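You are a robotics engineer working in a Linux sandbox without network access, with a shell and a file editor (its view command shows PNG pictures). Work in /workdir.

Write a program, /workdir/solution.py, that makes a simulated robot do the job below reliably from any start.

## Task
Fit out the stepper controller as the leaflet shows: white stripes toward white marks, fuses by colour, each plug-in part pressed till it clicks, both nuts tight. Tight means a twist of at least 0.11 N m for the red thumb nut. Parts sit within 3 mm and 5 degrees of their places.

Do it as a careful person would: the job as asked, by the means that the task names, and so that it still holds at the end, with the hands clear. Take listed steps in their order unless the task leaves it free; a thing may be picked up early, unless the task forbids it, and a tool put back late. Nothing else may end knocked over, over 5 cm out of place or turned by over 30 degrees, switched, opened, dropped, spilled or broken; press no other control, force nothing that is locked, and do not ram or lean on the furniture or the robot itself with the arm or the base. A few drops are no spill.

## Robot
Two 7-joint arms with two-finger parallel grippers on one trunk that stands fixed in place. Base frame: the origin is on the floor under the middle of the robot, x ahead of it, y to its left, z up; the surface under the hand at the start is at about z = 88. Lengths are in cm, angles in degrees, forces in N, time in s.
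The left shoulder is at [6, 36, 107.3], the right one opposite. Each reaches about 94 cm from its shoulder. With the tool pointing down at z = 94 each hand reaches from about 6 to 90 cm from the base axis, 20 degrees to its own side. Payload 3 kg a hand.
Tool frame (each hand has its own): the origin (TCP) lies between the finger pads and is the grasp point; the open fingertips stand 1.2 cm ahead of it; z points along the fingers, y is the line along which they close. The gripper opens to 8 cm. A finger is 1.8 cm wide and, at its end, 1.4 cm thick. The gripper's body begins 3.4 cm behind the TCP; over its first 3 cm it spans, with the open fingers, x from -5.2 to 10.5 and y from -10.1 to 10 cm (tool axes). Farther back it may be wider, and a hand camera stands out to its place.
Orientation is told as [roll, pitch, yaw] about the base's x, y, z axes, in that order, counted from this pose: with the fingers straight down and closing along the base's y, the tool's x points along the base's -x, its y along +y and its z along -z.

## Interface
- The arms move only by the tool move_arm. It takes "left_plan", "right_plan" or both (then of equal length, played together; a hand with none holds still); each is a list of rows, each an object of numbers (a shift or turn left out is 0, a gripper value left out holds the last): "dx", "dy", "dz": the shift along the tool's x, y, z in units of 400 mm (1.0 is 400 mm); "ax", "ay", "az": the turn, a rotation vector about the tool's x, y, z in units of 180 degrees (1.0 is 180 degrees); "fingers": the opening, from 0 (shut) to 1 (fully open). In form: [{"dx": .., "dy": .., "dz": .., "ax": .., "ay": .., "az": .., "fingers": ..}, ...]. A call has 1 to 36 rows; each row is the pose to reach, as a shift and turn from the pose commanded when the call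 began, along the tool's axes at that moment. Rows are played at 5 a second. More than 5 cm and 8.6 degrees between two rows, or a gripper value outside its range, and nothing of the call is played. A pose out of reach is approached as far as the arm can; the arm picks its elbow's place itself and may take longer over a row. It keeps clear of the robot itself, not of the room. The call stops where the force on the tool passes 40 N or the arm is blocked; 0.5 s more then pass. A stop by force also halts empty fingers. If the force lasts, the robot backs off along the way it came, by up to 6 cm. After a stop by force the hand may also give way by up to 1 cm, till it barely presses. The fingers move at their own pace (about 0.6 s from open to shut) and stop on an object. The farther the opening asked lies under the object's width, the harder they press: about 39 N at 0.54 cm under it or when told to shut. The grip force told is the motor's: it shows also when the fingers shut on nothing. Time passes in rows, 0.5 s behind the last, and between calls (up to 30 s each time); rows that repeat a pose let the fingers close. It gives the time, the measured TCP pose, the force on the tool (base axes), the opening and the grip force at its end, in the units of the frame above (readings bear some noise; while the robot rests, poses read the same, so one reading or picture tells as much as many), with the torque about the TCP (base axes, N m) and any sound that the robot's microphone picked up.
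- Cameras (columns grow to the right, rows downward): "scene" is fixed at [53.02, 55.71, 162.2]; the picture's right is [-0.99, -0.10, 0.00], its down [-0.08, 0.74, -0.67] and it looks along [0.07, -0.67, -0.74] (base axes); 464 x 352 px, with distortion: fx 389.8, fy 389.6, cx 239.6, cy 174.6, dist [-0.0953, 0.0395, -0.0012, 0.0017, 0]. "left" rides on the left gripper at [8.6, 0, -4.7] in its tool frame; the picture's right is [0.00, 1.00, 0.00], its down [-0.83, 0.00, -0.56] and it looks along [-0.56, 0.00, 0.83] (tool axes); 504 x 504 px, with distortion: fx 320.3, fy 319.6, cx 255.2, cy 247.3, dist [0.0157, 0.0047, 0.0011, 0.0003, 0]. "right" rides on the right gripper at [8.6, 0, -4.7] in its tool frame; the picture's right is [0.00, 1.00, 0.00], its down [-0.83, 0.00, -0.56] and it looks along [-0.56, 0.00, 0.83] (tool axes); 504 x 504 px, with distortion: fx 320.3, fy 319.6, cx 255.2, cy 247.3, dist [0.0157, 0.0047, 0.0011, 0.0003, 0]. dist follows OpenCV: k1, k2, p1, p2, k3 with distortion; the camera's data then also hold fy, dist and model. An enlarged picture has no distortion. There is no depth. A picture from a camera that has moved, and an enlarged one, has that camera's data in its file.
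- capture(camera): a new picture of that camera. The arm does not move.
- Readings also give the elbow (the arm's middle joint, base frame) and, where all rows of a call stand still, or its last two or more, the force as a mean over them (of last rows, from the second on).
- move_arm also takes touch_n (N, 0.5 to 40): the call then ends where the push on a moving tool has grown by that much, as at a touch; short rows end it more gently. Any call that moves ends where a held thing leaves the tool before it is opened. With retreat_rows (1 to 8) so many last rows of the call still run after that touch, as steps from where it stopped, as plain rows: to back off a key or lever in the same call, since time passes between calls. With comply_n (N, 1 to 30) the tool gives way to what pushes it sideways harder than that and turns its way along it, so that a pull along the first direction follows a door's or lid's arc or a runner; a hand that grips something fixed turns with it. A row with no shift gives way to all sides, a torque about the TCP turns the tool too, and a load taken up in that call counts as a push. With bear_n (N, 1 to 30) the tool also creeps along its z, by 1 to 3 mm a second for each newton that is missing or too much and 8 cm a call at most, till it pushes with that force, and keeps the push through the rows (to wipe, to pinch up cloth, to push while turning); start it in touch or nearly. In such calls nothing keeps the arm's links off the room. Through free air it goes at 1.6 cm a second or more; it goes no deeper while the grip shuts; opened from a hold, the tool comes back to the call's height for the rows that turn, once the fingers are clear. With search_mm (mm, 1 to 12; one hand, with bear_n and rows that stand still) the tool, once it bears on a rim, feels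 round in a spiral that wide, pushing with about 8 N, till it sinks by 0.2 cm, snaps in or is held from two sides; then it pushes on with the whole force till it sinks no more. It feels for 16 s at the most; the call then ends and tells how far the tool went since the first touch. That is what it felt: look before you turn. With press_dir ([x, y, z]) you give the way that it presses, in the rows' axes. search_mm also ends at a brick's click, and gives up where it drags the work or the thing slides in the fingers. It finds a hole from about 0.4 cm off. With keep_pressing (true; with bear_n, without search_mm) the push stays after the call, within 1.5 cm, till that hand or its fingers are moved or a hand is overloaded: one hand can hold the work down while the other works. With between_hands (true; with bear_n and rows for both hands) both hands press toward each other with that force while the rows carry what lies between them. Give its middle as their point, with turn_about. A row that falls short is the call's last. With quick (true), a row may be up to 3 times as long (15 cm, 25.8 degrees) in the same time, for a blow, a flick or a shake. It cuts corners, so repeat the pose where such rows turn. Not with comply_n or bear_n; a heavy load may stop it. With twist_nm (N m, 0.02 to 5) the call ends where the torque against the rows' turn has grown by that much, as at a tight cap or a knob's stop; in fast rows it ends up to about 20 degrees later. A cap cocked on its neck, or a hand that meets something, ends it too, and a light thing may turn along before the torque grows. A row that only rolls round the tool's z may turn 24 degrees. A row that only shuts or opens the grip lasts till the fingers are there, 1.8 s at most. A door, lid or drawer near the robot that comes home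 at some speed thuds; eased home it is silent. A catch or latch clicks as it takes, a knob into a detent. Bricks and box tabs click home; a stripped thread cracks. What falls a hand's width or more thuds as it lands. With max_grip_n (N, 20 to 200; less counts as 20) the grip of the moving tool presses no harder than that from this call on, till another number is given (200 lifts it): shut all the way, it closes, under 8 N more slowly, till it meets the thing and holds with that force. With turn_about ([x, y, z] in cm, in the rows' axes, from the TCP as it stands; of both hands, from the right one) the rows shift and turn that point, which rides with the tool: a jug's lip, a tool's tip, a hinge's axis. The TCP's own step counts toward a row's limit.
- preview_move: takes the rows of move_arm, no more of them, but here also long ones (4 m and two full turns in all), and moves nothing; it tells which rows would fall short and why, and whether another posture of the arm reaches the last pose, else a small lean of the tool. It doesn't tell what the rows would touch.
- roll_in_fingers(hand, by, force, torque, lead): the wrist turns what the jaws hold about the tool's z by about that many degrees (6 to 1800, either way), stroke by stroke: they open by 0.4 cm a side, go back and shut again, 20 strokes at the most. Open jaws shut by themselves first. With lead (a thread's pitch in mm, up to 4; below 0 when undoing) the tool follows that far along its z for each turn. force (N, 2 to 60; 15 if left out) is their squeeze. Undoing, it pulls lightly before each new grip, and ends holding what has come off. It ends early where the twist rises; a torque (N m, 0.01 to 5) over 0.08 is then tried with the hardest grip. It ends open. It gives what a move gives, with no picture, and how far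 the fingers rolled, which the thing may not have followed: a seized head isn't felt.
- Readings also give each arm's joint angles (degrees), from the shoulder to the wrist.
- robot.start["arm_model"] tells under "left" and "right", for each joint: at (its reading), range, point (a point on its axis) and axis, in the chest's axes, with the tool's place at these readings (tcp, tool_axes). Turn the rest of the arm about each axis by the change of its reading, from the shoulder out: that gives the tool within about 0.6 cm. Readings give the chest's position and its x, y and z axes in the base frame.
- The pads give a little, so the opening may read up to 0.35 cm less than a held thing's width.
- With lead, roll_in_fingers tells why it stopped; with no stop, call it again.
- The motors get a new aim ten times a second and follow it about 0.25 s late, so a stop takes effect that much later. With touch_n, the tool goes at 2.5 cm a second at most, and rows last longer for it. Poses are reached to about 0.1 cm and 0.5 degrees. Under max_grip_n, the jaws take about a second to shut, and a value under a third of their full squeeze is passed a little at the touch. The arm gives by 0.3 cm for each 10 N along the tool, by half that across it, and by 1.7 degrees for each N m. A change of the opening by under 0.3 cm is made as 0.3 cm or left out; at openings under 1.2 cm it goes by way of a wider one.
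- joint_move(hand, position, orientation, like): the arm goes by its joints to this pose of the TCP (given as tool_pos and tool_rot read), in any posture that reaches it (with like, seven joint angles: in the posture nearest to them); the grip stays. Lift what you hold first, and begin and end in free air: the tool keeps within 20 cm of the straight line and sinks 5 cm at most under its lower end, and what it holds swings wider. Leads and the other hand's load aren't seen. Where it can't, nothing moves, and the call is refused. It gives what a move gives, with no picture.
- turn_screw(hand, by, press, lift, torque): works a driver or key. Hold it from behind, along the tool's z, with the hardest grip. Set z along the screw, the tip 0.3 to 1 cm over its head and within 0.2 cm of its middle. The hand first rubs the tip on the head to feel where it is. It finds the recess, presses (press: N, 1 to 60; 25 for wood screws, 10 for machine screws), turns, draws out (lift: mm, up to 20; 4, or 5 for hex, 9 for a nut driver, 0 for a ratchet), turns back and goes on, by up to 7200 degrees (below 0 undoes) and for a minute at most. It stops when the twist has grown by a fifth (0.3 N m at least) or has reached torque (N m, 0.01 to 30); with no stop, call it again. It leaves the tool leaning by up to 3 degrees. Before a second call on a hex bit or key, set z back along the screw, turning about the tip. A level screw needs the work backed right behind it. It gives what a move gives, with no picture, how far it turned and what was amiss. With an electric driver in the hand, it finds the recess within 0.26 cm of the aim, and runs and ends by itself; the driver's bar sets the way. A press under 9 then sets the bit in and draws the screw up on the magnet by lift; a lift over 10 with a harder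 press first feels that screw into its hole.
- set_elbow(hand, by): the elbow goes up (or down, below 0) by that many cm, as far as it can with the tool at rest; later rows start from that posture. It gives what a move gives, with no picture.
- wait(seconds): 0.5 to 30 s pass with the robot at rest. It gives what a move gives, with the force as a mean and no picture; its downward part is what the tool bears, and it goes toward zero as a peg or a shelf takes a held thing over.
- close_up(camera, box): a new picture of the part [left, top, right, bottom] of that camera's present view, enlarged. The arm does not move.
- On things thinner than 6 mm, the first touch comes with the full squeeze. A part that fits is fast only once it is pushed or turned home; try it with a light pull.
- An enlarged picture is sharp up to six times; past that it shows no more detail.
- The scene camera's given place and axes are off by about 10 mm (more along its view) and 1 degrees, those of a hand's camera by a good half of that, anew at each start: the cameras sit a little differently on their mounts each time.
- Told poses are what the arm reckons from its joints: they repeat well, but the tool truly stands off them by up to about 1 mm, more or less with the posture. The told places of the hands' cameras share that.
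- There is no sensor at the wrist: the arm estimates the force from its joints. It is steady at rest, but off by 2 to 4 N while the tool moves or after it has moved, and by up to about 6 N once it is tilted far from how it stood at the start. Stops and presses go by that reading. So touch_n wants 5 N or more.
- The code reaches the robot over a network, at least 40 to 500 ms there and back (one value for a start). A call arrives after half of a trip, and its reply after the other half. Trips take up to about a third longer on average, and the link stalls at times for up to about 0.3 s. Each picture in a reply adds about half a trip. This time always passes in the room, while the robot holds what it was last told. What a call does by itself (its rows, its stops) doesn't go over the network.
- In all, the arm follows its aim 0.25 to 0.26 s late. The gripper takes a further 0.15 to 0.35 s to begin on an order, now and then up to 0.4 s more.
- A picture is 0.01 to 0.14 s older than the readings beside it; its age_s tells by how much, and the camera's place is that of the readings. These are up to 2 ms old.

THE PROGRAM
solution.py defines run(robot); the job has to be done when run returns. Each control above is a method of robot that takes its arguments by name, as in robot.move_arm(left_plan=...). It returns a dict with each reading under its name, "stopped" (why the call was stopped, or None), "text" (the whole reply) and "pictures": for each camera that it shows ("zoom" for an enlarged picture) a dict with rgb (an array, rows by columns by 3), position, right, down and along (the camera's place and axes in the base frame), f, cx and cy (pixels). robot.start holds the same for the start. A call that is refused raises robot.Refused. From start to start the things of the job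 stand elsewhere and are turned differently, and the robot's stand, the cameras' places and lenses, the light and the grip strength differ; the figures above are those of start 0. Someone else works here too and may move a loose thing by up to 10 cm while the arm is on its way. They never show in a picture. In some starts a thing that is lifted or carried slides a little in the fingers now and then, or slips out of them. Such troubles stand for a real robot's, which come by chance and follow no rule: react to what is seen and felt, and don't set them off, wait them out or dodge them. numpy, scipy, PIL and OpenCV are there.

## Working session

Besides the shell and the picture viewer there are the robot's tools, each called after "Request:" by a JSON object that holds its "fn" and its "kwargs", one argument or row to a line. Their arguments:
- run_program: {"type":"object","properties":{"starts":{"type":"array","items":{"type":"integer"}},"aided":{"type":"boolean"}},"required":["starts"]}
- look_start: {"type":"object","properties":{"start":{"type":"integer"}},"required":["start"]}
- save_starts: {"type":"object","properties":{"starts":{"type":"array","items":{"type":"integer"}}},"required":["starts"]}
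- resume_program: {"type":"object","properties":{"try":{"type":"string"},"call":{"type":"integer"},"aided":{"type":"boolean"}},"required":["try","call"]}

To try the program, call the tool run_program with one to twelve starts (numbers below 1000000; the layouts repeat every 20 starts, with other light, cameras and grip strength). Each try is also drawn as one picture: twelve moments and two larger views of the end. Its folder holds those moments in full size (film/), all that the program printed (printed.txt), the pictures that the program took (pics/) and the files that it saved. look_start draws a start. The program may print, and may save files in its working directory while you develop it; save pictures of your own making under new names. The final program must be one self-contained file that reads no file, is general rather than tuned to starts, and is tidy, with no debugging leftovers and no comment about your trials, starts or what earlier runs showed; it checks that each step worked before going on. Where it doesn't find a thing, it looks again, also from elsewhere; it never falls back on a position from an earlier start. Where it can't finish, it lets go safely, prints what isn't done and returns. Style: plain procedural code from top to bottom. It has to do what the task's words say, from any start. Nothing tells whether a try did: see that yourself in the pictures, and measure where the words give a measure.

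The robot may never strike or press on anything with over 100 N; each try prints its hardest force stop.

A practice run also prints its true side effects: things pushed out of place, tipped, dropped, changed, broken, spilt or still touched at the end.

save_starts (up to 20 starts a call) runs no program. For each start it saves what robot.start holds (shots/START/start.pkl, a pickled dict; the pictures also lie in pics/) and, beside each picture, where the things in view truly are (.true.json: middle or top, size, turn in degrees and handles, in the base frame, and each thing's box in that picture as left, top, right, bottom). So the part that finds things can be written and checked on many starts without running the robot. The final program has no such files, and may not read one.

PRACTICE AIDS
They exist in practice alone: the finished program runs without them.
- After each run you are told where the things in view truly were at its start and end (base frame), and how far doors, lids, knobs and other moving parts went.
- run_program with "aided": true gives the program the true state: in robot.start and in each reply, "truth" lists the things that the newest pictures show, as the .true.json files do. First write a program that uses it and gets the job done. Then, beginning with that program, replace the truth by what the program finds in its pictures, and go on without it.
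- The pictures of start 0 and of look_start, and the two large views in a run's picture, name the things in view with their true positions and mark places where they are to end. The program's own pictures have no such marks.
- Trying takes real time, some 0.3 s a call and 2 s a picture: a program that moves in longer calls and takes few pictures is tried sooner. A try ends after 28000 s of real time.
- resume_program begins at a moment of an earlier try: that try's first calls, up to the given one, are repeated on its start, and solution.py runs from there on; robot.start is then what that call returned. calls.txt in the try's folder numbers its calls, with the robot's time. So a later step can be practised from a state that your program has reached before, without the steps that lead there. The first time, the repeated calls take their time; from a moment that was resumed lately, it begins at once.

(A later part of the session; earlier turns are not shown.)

```bash
cd /workdir; cat src/c_motion.py src/d_board.py
```

```text
# ---------------------------------------------------------------- moving and looking

def call(control, **arguments):
    try:
        state["reply"] = getattr(state["robot"], control)(**arguments)
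    except state["robot"].Refused as refusal:
        raise Failed(f"{control} was refused: {refusal}") from refusal
    return state["reply"]


def reading(hand):
    pose = np.eye(4)
    pose[:3, :3] = Rotation.from_euler("xyz", state["reply"][hand + "_tool_rot"], degrees=True).as_matrix()
    pose[:3, 3] = state["reply"][hand + "_tool_pos"]
    return pose @ DOWN


def measured(hand):
    """The tool's pose as read, less the offset that the reading had at the last picture."""
    return reading(hand) @ state[hand]["offset"]


def told_mount(hand):
    """The camera's pose on the hand as the robot tells it; it may stand further along its axis than drawn."""
    told = inv(reading(hand)) @ told_camera(state["reply"]["pictures"][hand])
    return MOUNT @ flat(z=(told[2, 3] - MOUNT[2, 3]) / MOUNT[2, 2])


def heard(sound):
    return any(line.startswith("heard") and sound in line for line in state["reply"]["text"].splitlines())


def opening(hand):
    return state["reply"][hand + "_gripper_width"]


def holding(hand):
    return state[hand]["held"] is not None and opening(hand) > 0.2


def aim(hand):
    return state[hand]["aim"]


def tray_of(hand):
    """The tray's frame as this hand sees it: the pose that the board had at first."""
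    return state[hand]["tray"]


def board_of(hand):
    return tray_of(hand) @ state["drift"]


def other(hand):
    return "left" if hand == "right" else "right"


def wrist_turn(hand, pose):
    """The tool's heading, counted within the turn that this wrist can make."""
    middle = -65 * SIDE[hand]
    return middle + wrapped(yaw_of(pose) - middle)


def stretch(hand, pose):
    """How far the wrist lies from the shoulder."""
    axis = pose[:3, 2]
    away = pose[:3, 3] - 20.7 * axis - SHOULDERS[hand]
    along = away @ axis
    return np.hypot(along, norm(away - along * axis) - 8.8)


def reachable(hand, pose):
    """Whether the arm gets there; a hand that leans far has to point ahead with its camera on top."""
    if lean_of(pose) > STEEP and (lean_of(pose) > 101 or pose[2, 0] < 0 or pose[1, 1] > -0.97):
        return False
    return abs(wrist_turn(hand, pose) + 65 * SIDE[hand]) <= 135 and stretch(hand, pose) <= ARM_REACH


def drawn_in(hand, pose):
    """The pose, shifted toward the shoulder as far as the arm's length needs."""
    toward = SHOULDERS[hand][:2] - pose[:2, 3]
    while stretch(hand, pose) > ARM_REACH:
        pose = flat(*(0.2 * toward / norm(toward))) @ pose
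    return pose


def between(hand, start, end, pace):
    """Poses that lead from start to end, a row apart."""
    first, last = wrist_turn(hand, start), wrist_turn(hand, end)
    lean = unfold(inv(flat(yaw=-first) @ start) @ flat(yaw=-last) @ end) * [0, 0, 0, 1, 1, 1]
    shift = end[:3, 3] - start[:3, 3]
    count = int(max(norm(shift) / pace, (abs(last - first) + norm(lean)) / 8)) + 1
    poses = []
    for share in np.arange(1, count + 1) / count:
        pose = flat(yaw=share * (last - first)) @ start @ nudge(share * lean)
        pose[:3, 3] = start[:3, 3] + share * shift
        poses.append(pose)
    return poses


def move(hand, waypoints, fingers=None, pace=4.0, **options):
    """Leads the tool through the waypoints and lets it come to rest. Tells whether it got to the last one."""
    poses = [aim(hand)]
    for waypoint in waypoints:
        poses += between(hand, poses[-1], waypoint, pace)
    poses += [poses[-1]] * (0 if "bear_n" in options else 3)
    for first in range(1, len(poses), 36):
        rows = []
        for pose in poses[first:first + 36]:
            change = unfold(inv(aim(hand)) @ pose) / [40, 40, 40, 180, 180, 180]
            rows.append(dict(zip(("dx", "dy", "dz", "ax", "ay", "az"), change.tolist())))
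            if fingers is not None:
                rows[-1]["fingers"] = float(np.clip(fingers / 8, 0, 1))
        reply = call("move_arm", **{hand + "_plan": rows}, **options)
        miss = unfold(inv(pose) @ measured(hand))
        if reply["stopped"] or norm(miss[:3]) > 0.6 or norm(miss[3:]) > 3 or "bear_n" in options:
            state[hand]["aim"] = measured(hand)
            return False
        state[hand]["aim"] = pose
    return True


def grip(hand, width, **options):
    move(hand, [aim(hand)], width, **options)
    return opening(hand)


def way_up(hand, pose, height):
    """Poses that lead straight up to this height and there bring a leaning hand back to pointing down."""
    above = drawn_in(hand, raised(pose, max(0, height - pose[2, 3])))
    if lean_of(pose) <= STEEP:
        return [above]
    return [above, drawn_in(hand, flat(*above[:3, 3], yaw_of(above)) @ DOWN)]


def swing_of(hand):
    """How far the upper arm is turned about itself; it winds up when the elbow passes over the shoulder."""
    return abs(state["reply"][hand + "_joint angles"][2])


def park(hand):
    """Takes a hand out of the other's way, and unwinds its arm there."""
    place, heading = [36, 46 * SIDE[hand], 116], -45 * SIDE[hand]
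    if norm(aim(hand)[:3, 3] - place) > 3:
        move(hand, [*way_up(hand, aim(hand), 106), flat(*place, heading) @ DOWN])
    if swing_of(hand) > 15 and aim(hand)[2, 3] > 110:
        with suppress(Failed):
            call("joint_move", hand=hand, position=place, orientation=[0, 0, heading], like=POSTURE)
            state[hand]["aim"] = measured(hand)


def travel(hand, goal, fingers=None, pace=4.0):
    """Goes up, across above the studs, and down. An empty hand whose arm winds up begins again from its rest."""
    clear = tray_of(hand)[2, 3] + 5.2 + TIP
    descent = [*way_up(hand, goal, clear)[::-1], goal]
    arrived = move(hand, way_up(hand, aim(hand), clear) + descent, fingers, pace)
    if swing_of(hand) > 75 and not holding(hand):
        park(hand)
        arrived = move(hand, descent, fingers, pace)
    if not arrived:
        raise Failed(f"the {hand} hand did not get where it was sent")


def camera_pose(heading, lean, target, distance):
    """The tool pose whose camera looks at the target from this far."""
    pose = flat(yaw=heading) @ nudge([0, 0, 0, *lean, 0]) @ DOWN
    pose[:3, 3] = target - carry(pose @ MOUNT, [0, 0, distance])
    return pose


def fingers_of(hand):
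    """The two fingers, as (pose, solids)."""
    half = opening(hand) / 2
    return (aim(hand), [Solid(0, side * (half + thick / 2 - 0.04), 2.0, thick, top, tip)
                        for side in (-1, 1) for thick, top, tip in ((1.6, -0.6, TIP), (2.7, -6, -0.6))])


def look(hand, target, half):
    """An enlarged picture of what lies within half cm of the target."""
    whole = state["robot"].start["pictures"][hand]
    seen = carry(inv(aim(hand) @ state[hand]["lens"] @ state[hand]["mount"]), target)
    size = np.clip(half * whole["f"] / seen[2], 42, 250)
    middle = np.clip(seen[:2] / seen[2] * whole["f"] + [whole["cx"], whole["cy"]], size, 503 - size)
    box = np.r_[middle - size, middle + size].round().astype(int).tolist()
    view = make_view(state["robot"].close_up(camera=hand, box=box)["pictures"]["zoom"], hand)
    view["tool"] = state[hand]["aim"] = view["told"] @ inv(state[hand]["lens"])
    view["fingers"] = fingers_of(hand)
    state[hand]["offset"] = inv(reading(hand)) @ view["tool"]
    return view


# ---------------------------------------------------------------- the board and the cameras

def on_level(view, pixels, height):
    """Where these pixels' rays meet a level plane."""
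    rays = np.c_[(pixels - view["centre"]) / view["f"], np.ones(len(pixels))] @ view["camera"][:3, :3].T
    eye = view["camera"][:3, 3]
    return eye + rays * ((height - eye[2]) / np.minimum(rays[:, 2], -0.05))[:, None]


def board_guesses(view, height):
    """Rough poses of the blue patches that are about as large as the circuit board."""
    blue = (cv2.blur(colour_map(view, "board"), (3, 3)) > 0.3).astype(np.uint8)
    guesses = []
    for rim in cv2.findContours(blue, cv2.RETR_EXTERNAL, cv2.CHAIN_APPROX_SIMPLE)[0]:
        points = on_level(view, rim[:, 0].astype(float), height)[:, :2].astype(np.float32)
        middle, (length, width), angle = cv2.minAreaRect(points)
        if length < width:
            length, width, angle = width, length, angle + 90
        if 13 < length < 25 and 8 < width < 16:
            guesses += [flat(*middle, height + rise, angle + turn + flip)
                        for rise in (-1.4, 0, 1.4) for turn in (-4, -2, 0, 2, 4) for flip in (0, 180)]
    return guesses


def match_board(view, guesses, step, spread):
    """The best pose for the board and the parts on it near these guesses, as (merit, pose)."""
    solids = BOARD + solids_after(state["done"])
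    poses = [refine(view, solids, pose, spread) for _, pose in slide([view], solids, guesses, 3.0, step)[:3]]
    return best_first((merit(view, solids, pose), pose) for pose in poses)[0]


def find_board():
    """Looks over the bench from one place after another till the board is found."""
    park("left")
    for x, y, z in ((48, -2, 120), (44, -16, 122), (44, 10, 122), (56, -8, 120), (36, -2, 122)):
        move("right", [drawn_in("right", flat(x, y, z) @ DOWN)])
        view = look("right", carry(aim("right") @ MOUNT, [0, -2, 36]), 24)
        guesses = board_guesses(view, 94.0)
        if guesses:
            score, pose = match_board(view, guesses, 0.2, [0.2, 0.2, 0.4, 0.5, 0.5, 1])
            if score > 0.12:
                return flat(*pose[:3, 3], yaw_of(pose))
    raise Failed("the controller's board was not found")


def calibrate(hand):
    """Finds how this hand's camera sits on its mount, and the board's pose, from several views of the board."""
    park(other(hand))
    side, board = SIDE[hand], tray_of(hand)
    middle = carry(board, [-1, 0.5, 0])
    sights, whites = [], []
    for heading, lean, distance in ((0, (0, 0), 21), (0, (0, -22), 25), (45, (0, 0), 21), (-45, (0, 0), 21),
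                                    (-90, (0, -18), 24), (-90, (0, 0), 21)):
        travel(hand, drawn_in(hand, camera_pose(yaw_of(board) + 90 + side * heading, lean, middle, distance)))
        view = look(hand, middle, 9)
        guesses = [board @ flat(z=rise, yaw=turn) for rise in (-1.5, -0.75, 0, 0.75, 1.5) for turn in (-1.5, 0, 1.5)]
        score, pose = match_board(view, guesses, 0.15, [0.15, 0.15, 0.3, 0.6, 0.6, 0.7])
        if score > 0.3:
            points = outline(view, BOARD, pose, 0.8)[0]
            sights.append((view, points, project(view, carry(pose, points))))
            marks = project(view, carry(pose, paintwork(view, BOARD, pose)["white"]))
            whites.append(sample(view["rgb"], marks[None])[0])
    if len(sights) < 4:
        raise Failed(f"the {hand} camera could not be checked against the board")

    def misses(vector):
        pose = board @ flat(*vector[6:])
        return np.concatenate([(project({**view, "camera": view["told"] @ nudge(vector[:6])}, carry(pose, points))
                                - pixels).ravel() for view, points, pixels in sights])

    answer = least_squares(misses, np.zeros(10), loss="soft_l1").x
    white = np.median(np.vstack(whites), 0)
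    state[hand]["gains"] = white.mean() / white
    state[hand]["mount"] = nudge(answer[:6])
    state[hand]["tray"] = board @ flat(*answer[6:])
```

```bash
cd /workdir; cat src/e_search.py src/f_planning.py
```

```text
# ---------------------------------------------------------------- finding the loose parts

@lru_cache(None)
def solids_after(count):
    """The parts that are on the board after so many steps, in its frame."""
    return [solid._replace(x=solid.x + x, y=solid.y + y, bottom=solid.bottom + z, top=solid.top + z)
            for kind, (x, y, z) in STEPS[:count] for solid in SHAPES[kind]]


def controller():
    return HOUSING + SOCKETS + STUDS + solids_after(state["done"])


def level_at(points):
    """The height of the board, the tray or the table under these points of the tray's frame."""
    levels = np.full(np.shape(points)[:-1], TABLE_Z)
    for frame, (solid,) in ((np.eye(4), TRAY), (state["drift"], HOUSING)):
        inside = abs(carry(inv(frame), points)[..., :2] - [solid.x, solid.y]) < [solid.width / 2, solid.depth / 2]
        levels = np.where(inside.all(-1), solid.top, levels)
    return levels


def place_of(kind, pose):
    """The point of the board, tray or table under a part's centre."""
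    centre = carry(pose, centre_of(kind))
    return np.r_[centre[:2], level_at(centre)]


def nearest_rest(kind, pose):
    """The way of resting that comes nearest to a pose, as (slope to it, rest, the pose's like that is nearest)."""
    return min(((norm(rest[2, :3] - like[2, :3]), rest, like) for rest in rests(kind) for like in likes(kind, pose)),
               key=lambda item: item[0])


def laid(kind, pose):
    """A pose, put flat on the board, the tray or the table if it nearly rests there."""
    slope, rest, like = nearest_rest(kind, pose)
    resting = flat(*place_of(kind, pose), yaw_of(like @ inv(rest))) @ flat(*-carry(rest, centre_of(kind))[:2]) @ rest
    return resting if slope < 0.14 and abs(resting[2, 3] - like[2, 3]) < 0.25 else pose


def loose_things(parts):
    return [(pose, SHAPES[kind]) for kind, pose in parts]


def obstacles():
    """All that is known to be there, as (pose, solids) in the tray's frame."""
    return [(np.eye(4), TRAY + TABLE), (state["drift"], controller())] + loose_things(state["loose"])


def could_rest(kind, pose):
    """Whether a part at this pose has something under it and is not inside anything."""
    points, core = carry(pose, SKINS[kind]), carry(pose, (centre_of(kind) + SKINS[kind]) / 2)
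    firm = [(place, [solid for solid in solids if solid not in STUDS]) for place, solids in obstacles()]
    ground = [(np.eye(4), TRAY + TABLE), (state["drift"], HOUSING)]
    return is_clear(core, firm, -0.2) and is_clear(points, ground, -0.3) and not is_clear(points, obstacles(), 1.0)


def showing(kind, pose):
    """A loose part's shape, less what its stand hides."""
    in_holder = "fuse" in kind and tilt_of(pose) < 20
    return SHAPES[kind][:1] if in_holder else SHAPES[kind]


def span_of(kind):
    """Half the width of a picture that shows a part with some room around it."""
    return 10 if kind == "bridge" else 3


def turned(kind, rest, step=15):
    """A pose at all the turns about the vertical that look different."""
    whole = 360 if 20 < tilt_of(rest) < 160 else PARTS[kind].period
    return [flat(yaw=turn) @ rest for turn in range(0, whole or 1, 3 if kind == "bridge" else step)]


def attitudes(kind):
    """Poses of a part any way up, with its centre at the origin."""
    return [pose for tilt in range(0, 1 if kind == "bridge" else 181, 30)
            for turn in range(0, PARTS[kind].period if tilt % 180 and PARTS[kind].period else 1, 30)
            for pose in turned(kind, nudge([0, 0, 0, 0, tilt, 0]) @ flat(yaw=turn) @ flat(*-centre_of(kind)), 20)]


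def different(kind, rough, count):
    """The poses of the best few (score, pose) that differ from each other in their attitude."""
    kept = []
    for _, pose in best_first(rough):
        if len(kept) < count and all(abs(tilt_of(pose) - tilt_of(known)) > 10
                                     or turn_between(nearest_like(kind, pose, known), known) > 40 for known in kept):
            kept.append(pose)
    return kept


def likeliest(views, hand, kind, poses):
    """The pose that the pictures bear out best, as (evidence, pose in the tray's frame); in doubt an upright one."""
    back = inv(tray_of(hand))
    found = [(evidence(views, showing(kind, pose), pose) * could_rest(kind, back @ pose), back @ pose)
             for pose in poses]
    return max(found, key=lambda item: item[0] * (1 if tilt_of(item[1]) < 20 else 0.85))


def rough_rests(views, hand, kind, place, span):
    """Rough poses for a part that rests flat within this span of a place, as (score, pose)."""
    anchor = tray_of(hand) @ flat(*place)
    return [item for rest in rests(kind)
            for item in slide(views, showing(kind, rest), [anchor @ pose for pose in turned(kind, rest)], span, 0.1)]


def match(view, hand, kind, place):
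    """The best pose for a part that rests flat near this place, as (evidence, pose in the tray's frame)."""
    starts, poses = different(kind, rough_rests([view], hand, kind, place, 0.9), 5), []
    view = screened(view, (board_of(hand), controller()))
    for pose in starts:
        turn = 1.5 if kind == "bridge" else 4 if PARTS[kind].period else 0
        spread = [0.08, 0.08, 0.003, 0, 0, turn] if tilt_of(pose) < 20 else [0.08, 0.08, 0.02, 1.5, 1.5, 4]
        poses.append(refine(view, showing(kind, pose), pose, spread))
    return likeliest([view], hand, kind, poses)


def match_freely(views, hand, kind, place):
    """As match, from several pictures, for a part that may also lean or lie on something."""
    heights, poses = (1.5, 4.8) if kind in ON_STUDS and place[2] == 0 else (1.5,), []
    guesses = [tray_of(hand) @ flat(*place) @ raised(pose, height) for pose in attitudes(kind) for height in heights]
    starts = different(kind, slide(views, SHAPES[kind], guesses, 1.25, 0.25, np.arange(-1.2, 1.6, 0.3)), 10)
    starts += different(kind, rough_rests(views, hand, kind, place, 1.2), 4)
    views = [screened(view, (board_of(hand), controller())) for view in views]
    for pose in starts:
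        for share in (1, 0.6, 0.3):
            spread = share * np.repeat([0.15, 3 if kind == "bridge" else 9], 3)
            pose = climb(views, showing(kind, pose), pose, spread, flat(*carry(pose, centre_of(kind))))
        poses.append(pose)
    return likeliest(views, hand, kind, poses)


def missing(kind):
    """Whether a part of this kind is still to be fitted whose place is not known."""
    return sum(name == kind for name, _ in STEPS[state["done"]:]) > sum(name == kind for name, _ in state["loose"])


def is_known(point, room):
    """Whether a known part, loose or fitted, has its centre this near to a point."""
    parts = state["loose"] + [(kind, state["drift"] @ flat(*seat)) for kind, seat in STEPS[:state["done"]]]
    return any(norm(carry(pose, centre_of(kind))[:2] - point[:2]) < room for kind, pose in parts)


def sightings(view, hand, kind, middle, anyhow):
    """What may be parts of this kind around the middle of a picture, as (evidence, pose), likeliest first.

    They are taken to stand on the tray, or with anyhow to lie any way up on the board, the tray or the table.
    """
    step = 0.3 if kind == "bridge" else 0.15
    changes = shifts(35 * step, step)
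    places = changes[:, :3] + [*middle, 0]
    levels, found = level_at(places), []
    for level in set(levels) & ({0, TRAY_Z, TABLE_Z} if anyhow else {TRAY_Z}):
        anchor, best = tray_of(hand) @ flat(*middle, level), np.zeros(len(places))
        for rest in rests(kind)[:None if anyhow else 1]:
            for pose in turned(kind, rest):
                edges, colours = scores(view, showing(kind, pose), anchor @ pose, anchor, changes, 0.8 * step)
                best = np.maximum(best, edges * (0.3 + 0.7 * colours) * (levels == level))
        peaks = (best == maximum_filter(best.reshape(round(len(best) ** 0.5), -1), 17).ravel()) & (best > 0.25)
        found += [(best[k], np.r_[places[k, :2], level]) for k in np.flatnonzero(peaks)]
    new = [place for _, place in best_first(found) if not is_known(place, 1.2) and not is_empty(place)]
    on_sockets = [place + [0, 0, 0.7] for place in new[:4] if place[2] == 0]
    return best_first(match(view, hand, kind, place) for place in new[:4] + on_sockets)


def is_empty(place):
    return any(norm(place - empty) < 1.0 for empty in state["empty"])


def hover(place, heading):
    """Takes the nearer hand's camera over a place, as far as that is over the tray, and tells which hand it is."""
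    hand = "left" if carry(tray_of("left"), [*place[:2], 0])[1] > 0 else "right"
    tray = tray_of(hand)
    park(other(hand))
    middle = carry(tray, [*np.clip(place[:2], -np.array([24, 4]), [24, 4]), TRAY_Z + 1])
    travel(hand, drawn_in(hand, camera_pose(yaw_of(tray) + 90 - heading * SIDE[hand], (0, 8), middle, 25)), 8)
    return hand


def look_at(hand, place, half):
    return look(hand, carry(tray_of(hand), [*place[:2], level_at(np.r_[place[:2], 0]) + 1]), half)


def survey():
    """Notes the parts that stand on the tray."""
    for station in STATIONS:
        hand = hover(station, 0)
        small = [kind for kind in PARTS if kind != "bridge"]
        for tile, kinds, half in [(station, ["bridge"], 14)] + [(tile, small, 7) for tile in station + NEAR_TILES]:
            view = look_at(hand, tile, half) if any(map(missing, kinds)) else None
            for kind in filter(missing, kinds):
                for score, pose in sightings(view, hand, kind, tile, False):
                    if score > 0.33 and tilt_of(pose) < 20 and missing(kind) and could_rest(kind, pose):
                        state["loose"].append((kind, pose))


def inspect(kind, place):
    """Looks at a place from three sides and notes the part that lies there. Tells whether there is one."""
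    views = []
    for heading in (0, 70, -45):
        hand = hover(place, heading)
        views.append(look_at(hand, place, span_of(kind) + 2 * (kind in ON_STUDS)))
    score, pose = match_freely(views, hand, kind, place)
    if score < 0.37:
        state["empty"].append(place)
        return False
    state["loose"].append((kind, laid(kind, pose)))
    return True


def search(kind, last):
    """Looks for a part where it was last, then over the tray and the table around it, from several sides."""
    if kind in ON_STUDS and level_at(np.r_[last, 0]) == 0 and inspect(kind, np.r_[last, 0]):
        return
    stations = sorted(STATIONS, key=lambda station: norm(station - last))
    stops = [(last, 0, np.zeros((1, 2)))]
    stops += [(station, heading, tiles) for heading, tiles in ((0, NEAR_TILES), (70, WIDE_TILES), (-40, WIDE_TILES))
              for station in stations]
    for station, heading, tiles in stops:
        hand, found = hover(station, heading), []
        for tile in sorted(station + tiles, key=lambda tile: norm(tile - last)):
            if all(score < 0.55 for score, _ in found):
                found += sightings(look_at(hand, tile, span_of(kind) + 4), hand, kind, tile, True)
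        for score, pose in best_first(found)[:3]:
            if score > 0.25 and not is_empty(place_of(kind, pose)) and inspect(kind, place_of(kind, pose)):
                return
    raise Failed(f"no {kind} was found")


# ---------------------------------------------------------------- choosing a hand and a hold

# tool: the tool's pose in the part's frame. grade: what the hold is good for. spare: how much wider the jaws open.
Hold = namedtuple("Hold", "cost tool width grade spare", defaults=[1.2])
Grasp = namedtuple("Grasp", "cost hand hold start")
Plan = namedtuple("Plan", "hand hold start end seats")
SHIFTING, TURNING, SEATING = range(3)


def hand_solids(width):
    """The hand with its jaws this far apart, in the tool's frame: its body, the camera's bracket and the fingers."""
    body = [Solid(0, 0, 4.8, 20.4, -9, -3.4), Solid(-3.85, 0, 2.9, 3.6, -9, -4.2), Solid(6.5, 0, 8.2, 4.6, -8, -3.4)]
    return body + [Solid(0, side * (width + thick) / 2, 1.9, thick, top, tip) for side in (-1, 1)
                   for thick, top, tip in ((1.5, -0.6, TIP), (2.0, -1.4, -0.6), (2.55, -3.4, -1.4))]


@lru_cache(None)
def hand_points(width):
    return skin(hand_solids(width))


def top_holds(kind, turn):
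    """The ways to hold a standing part by its top, with the jaws at this turn from its y."""
    part = PARTS[kind]
    x, y, z = part.hold
    found = []
    for lean in (0,) if kind == "nut" else (0, -5, 5, -10, 10):
        for shift in (0, -0.35, 0.35) if part.period else (0,):
            tips = flat(x, y, z + 0.9 * np.sin(np.radians(abs(lean))), turn) @ DOWN @ nudge([shift, 0, 0, 0, lean, 0])
            found.append(Hold(abs(lean) / 8 + 2 * abs(shift), tips @ flat(z=-TIP), part.widths[turn // 90 % 2],
                              SEATING if turn % 180 == 0 or kind == "bridge" else TURNING))
    return found


def side_holds(kind, turn, pose):
    """The ways to hold from above a part that has fallen over, with the jaws at this turn from its y."""
    jaws = (pose @ flat(yaw=turn))[:3, 1]
    if abs(jaws[2]) > 0.2:
        return []
    points = carry(pose, SKINS[kind])
    down = jaws[2] * jaws - [0, 0, 1]
    frame = np.eye(4)
    frame[:3, :3] = np.stack([np.cross(jaws, down / norm(down)), jaws, down / norm(down)], 1)
    found = []
    for lean in (0, -9, -17, 15):
        for shift in (0, -0.4, 0.4, 0.8):
            tool = frame @ nudge([shift, 0, 0, 0, lean, 0])
            tool[:3, 3] += carry(pose, [0, 0, PARTS[kind].hold[2] + 0.75])
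            tips = points[:, 2].min() + 0.14 + 0.95 * abs(tool[2, 0]) + 2.8 * abs(jaws[2])
            tool = tool @ flat(z=(tips - tool[2, 3]) / tool[2, 2] - TIP)
            found.append(Hold(1 + abs(lean) / 15 + abs(shift), inv(pose) @ tool, np.ptp(points @ jaws), TURNING))
    return found


def rough_holds(kind, pose):
    """The ways to hold a part from above at any heading; it may turn as the jaws close."""
    points, centre = carry(pose, SKINS[kind]), carry(pose, centre_of(kind))
    heights = np.arange(points[:, 2].min() + 0.15, max(centre[2] + 0.35, points[:, 2].max() - 0.55), 0.25)
    offsets, leans, found = (0, -0.5, 0.5, -0.9, 0.9), (0, -12, 12, -24, 24, 31), []
    for tips, heading, shift, lean in product(heights, range(0, 360, 15), offsets, leans):
        tool = flat(*centre[:2], tips + 0.95 * np.sin(np.radians(abs(lean))), heading) @ DOWN
        tool = tool @ nudge([shift, 0, 0, 0, lean, 0]) @ flat(z=-TIP)
        x, y, z = carry(inv(tool), points).T
        if ((abs(x) < 0.7) & (z < TIP - 0.15)).any():
            across = y[(abs(x) < 1.2) & (z < TIP + 0.3)]
            tool = inv(pose) @ tool @ flat(y=(across.max() + across.min()) / 2)
            cost = 3 + np.ptp(across) + 2 * abs(shift) + abs(lean) / 10 + 3 * max(0, tips - centre[2] + 0.3)
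            found += [Hold(cost + 1.2 - spare, tool, np.ptp(across), SHIFTING, spare) for spare in (1.2, 0.5)]
    return [hold for hold in found if hold.width < 5]


def strain(hand, hold, pose):
    """What it costs this hand to hold a part that is at this pose in the tray's frame; infinite if it cannot."""
    tool = raised(tray_of(hand) @ pose @ hold.tool, 4.5 if pose[2, 3] < 0 else 5.3 - pose[2, 3])
    if not reachable(hand, tool):
        return np.inf
    if lean_of(tool) > STEEP:
        return lean_of(tool) / 30 + abs(abs(tool[1, 3] - SHOULDERS[hand][1]) - 30) / 10
    return lean_of(tool) / 60 + max(0, stretch(hand, tool) - 68.5) / 2 + stretch(hand, tool) / 50


def has_room(hold, pose, seats=False):
    """Whether the hand is clear of everything when it holds a part at this pose, and when it opens there."""
    tool, room = pose @ hold.tool, -0.05 if seats else 0.1
    width = round(hold.width + (0 if seats else hold.spare + 0.15), 1)
    holders = [(stand, HOLDER) for kind, stand in state["stands"] if "fuse" in kind]
    return (is_clear(carry(state["drift"], STUD_POINTS), [(tool, hand_solids(width))], room)
            and is_clear(carry(tool, hand_points(width)), obstacles() + holders, room))


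def has_failed(tool):
    """Whether the jaws have just failed to grip at about this pose."""
    return any(apart(tool, failed) < 0.6 and abs(tool[:3, 1] @ failed[:3, 1]) > 0.93 for failed in state["missed"])


def grasps(kind, start, grade):
    """The ways to take a part from this pose with a hold of at least this grade, the better holds first."""
    options = [(hold, start) for hold in rough_holds(kind, start)] if grade == SHIFTING else []
    for pose in likes(kind, start):
        for turn in range(0, 360, 90 if PARTS[kind].period else 180):
            holds = top_holds(kind, turn) if tilt_of(pose) < 20 else side_holds(kind, turn, pose)
            options += [(hold, pose) for hold in holds]
    for hold, pose in sorted(options, key=lambda option: option[0].cost):
        found = [Grasp(hold.cost + strain(hand, hold, pose), hand, hold, pose) for hand in SIDE if hold.grade >= grade]
        if any(grasp.cost < np.inf for grasp in found) and not has_failed(pose @ hold.tool) and has_room(hold, pose):
            yield from (grasp for grasp in found if grasp.cost < np.inf)


def carries(options, ends, seats=False):
    """The ways to bring a part from one of these grasps to one of these poses, cheapest first."""
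    found = []
    for cost, hand, hold, start in options:
        for end in ends:
            swing = abs(wrapped(yaw_of(end @ hold.tool) - yaw_of(start @ hold.tool))) / 400
            found.append((cost + strain(hand, hold, end) + swing, Plan(hand, hold, start, end, seats)))
    for cost, plan in sorted(found, key=lambda item: item[0]):
        if cost < np.inf and has_room(plan.hold, plan.end, seats):
            yield plan


def free_places(kind, poses, room):
    """Those of the poses in which a part has this much room around it."""
    taken = [(state["drift"], controller())] + loose_things(state["loose"] + state["stands"])
    return [pose for pose in poses if is_clear(carry(raised(pose, 0.15), SKINS[kind]), taken, room)]


def stands_for(kind):
    """The empty holders or supports that take a part of this kind."""
    return [pose for name, pose in state["stands"]
            if PARTS[name].stand == PARTS[kind].stand and not is_known(pose[:2, 3], 1.0)]


def on_tray(kind, rest, start):
    """Poses on bare tray for a part that rests this way, the nearest to the start first."""
    if PARTS[kind].stand and tilt_of(rest) < 20:
        return stands_for(kind)
    places = [flat(side * x, y, TRAY_Z) for side, x, y in product((-1, 1), (15, 18.5, 22, 25.5), (-2.5, 1.5, 5.5, 9.5))]
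    poses = [place @ flat(yaw=turn) @ rest for place in sorted(places, key=lambda place: apart(place, start))
             for turn in range(0, 360 if PARTS[kind].period or 20 < tilt_of(rest) < 160 else 1, 90)]
    return free_places(kind, poses, 1.2)


def on_ledge(kind, rest):
    """Poses on the bare strips at the board's front, where a level hand can put a part down to be taken again."""
    poses = [state["drift"] @ flat(x, y, 0, turn) @ rest
             for y in (-2.3, -5.25, -5.45) for x in (-4.4, -1.4) for turn in range(0, 360, 90)]
    return [pose for pose in free_places(kind, poses, 0.1) if any(grasps(kind, pose, TURNING))]


def next_poses(kind, rest, seat):
    """Where a part that rests this way goes next: to its seat if it stands, else a quarter turn nearer to standing."""
    if tilt_of(rest) < 20:
        return [pose for pose in likes(kind, seat) if tilt_of(pose) < 20 and abs(wrapped(yaw_of(pose), 180)) < 10]
    if tilt_of(rest) > 140:
        return [pose for side in rests(kind) if 80 < tilt_of(side) < 120 for pose in on_ledge(kind, side)]
    if PARTS[kind].stand and abs(rest[2, 1]) > 0.7:
        return [pose for stand in stands_for(kind) for pose in likes(kind, stand)]
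    return on_ledge(kind, flat())


def choose(kind, start, seat):
    """A carry that brings a part on, or else takes it to a place on the tray from where there is one."""
    slope, rest, _ = nearest_rest(kind, start)
    ends, grade = next_poses(kind, rest, seat), SEATING if tilt_of(rest) < 20 else TURNING
    if slope < 0.14:
        for plan in carries(grasps(kind, start, grade), ends, grade == SEATING):
            return plan
    options = list(islice(grasps(kind, start, SHIFTING), 300))
    if slope > 0.3:
        rest = flat(*-carry(start, centre_of(kind))[:2], -carry(start, SKINS[kind])[:, 2].min()) @ start
    for place in on_tray(kind, rest, start):
        plan = next(carries(options, likes(kind, place)), None)
        if plan and (slope > 0.3 or any(carries(grasps(kind, place, grade), ends, grade == SEATING))):
            return plan
    raise Failed(f"no hand can bring the {kind} to its place")
```

```bash
cd /workdir; md5sum solution.py; grep -n "open(\|pickle\|truth\|/workdir" solution.py; cp solution.py tmp/final_candidate1.py
```

```text
de7c65d5e0ce7a59dd876f10616e0b40  solution.py
```

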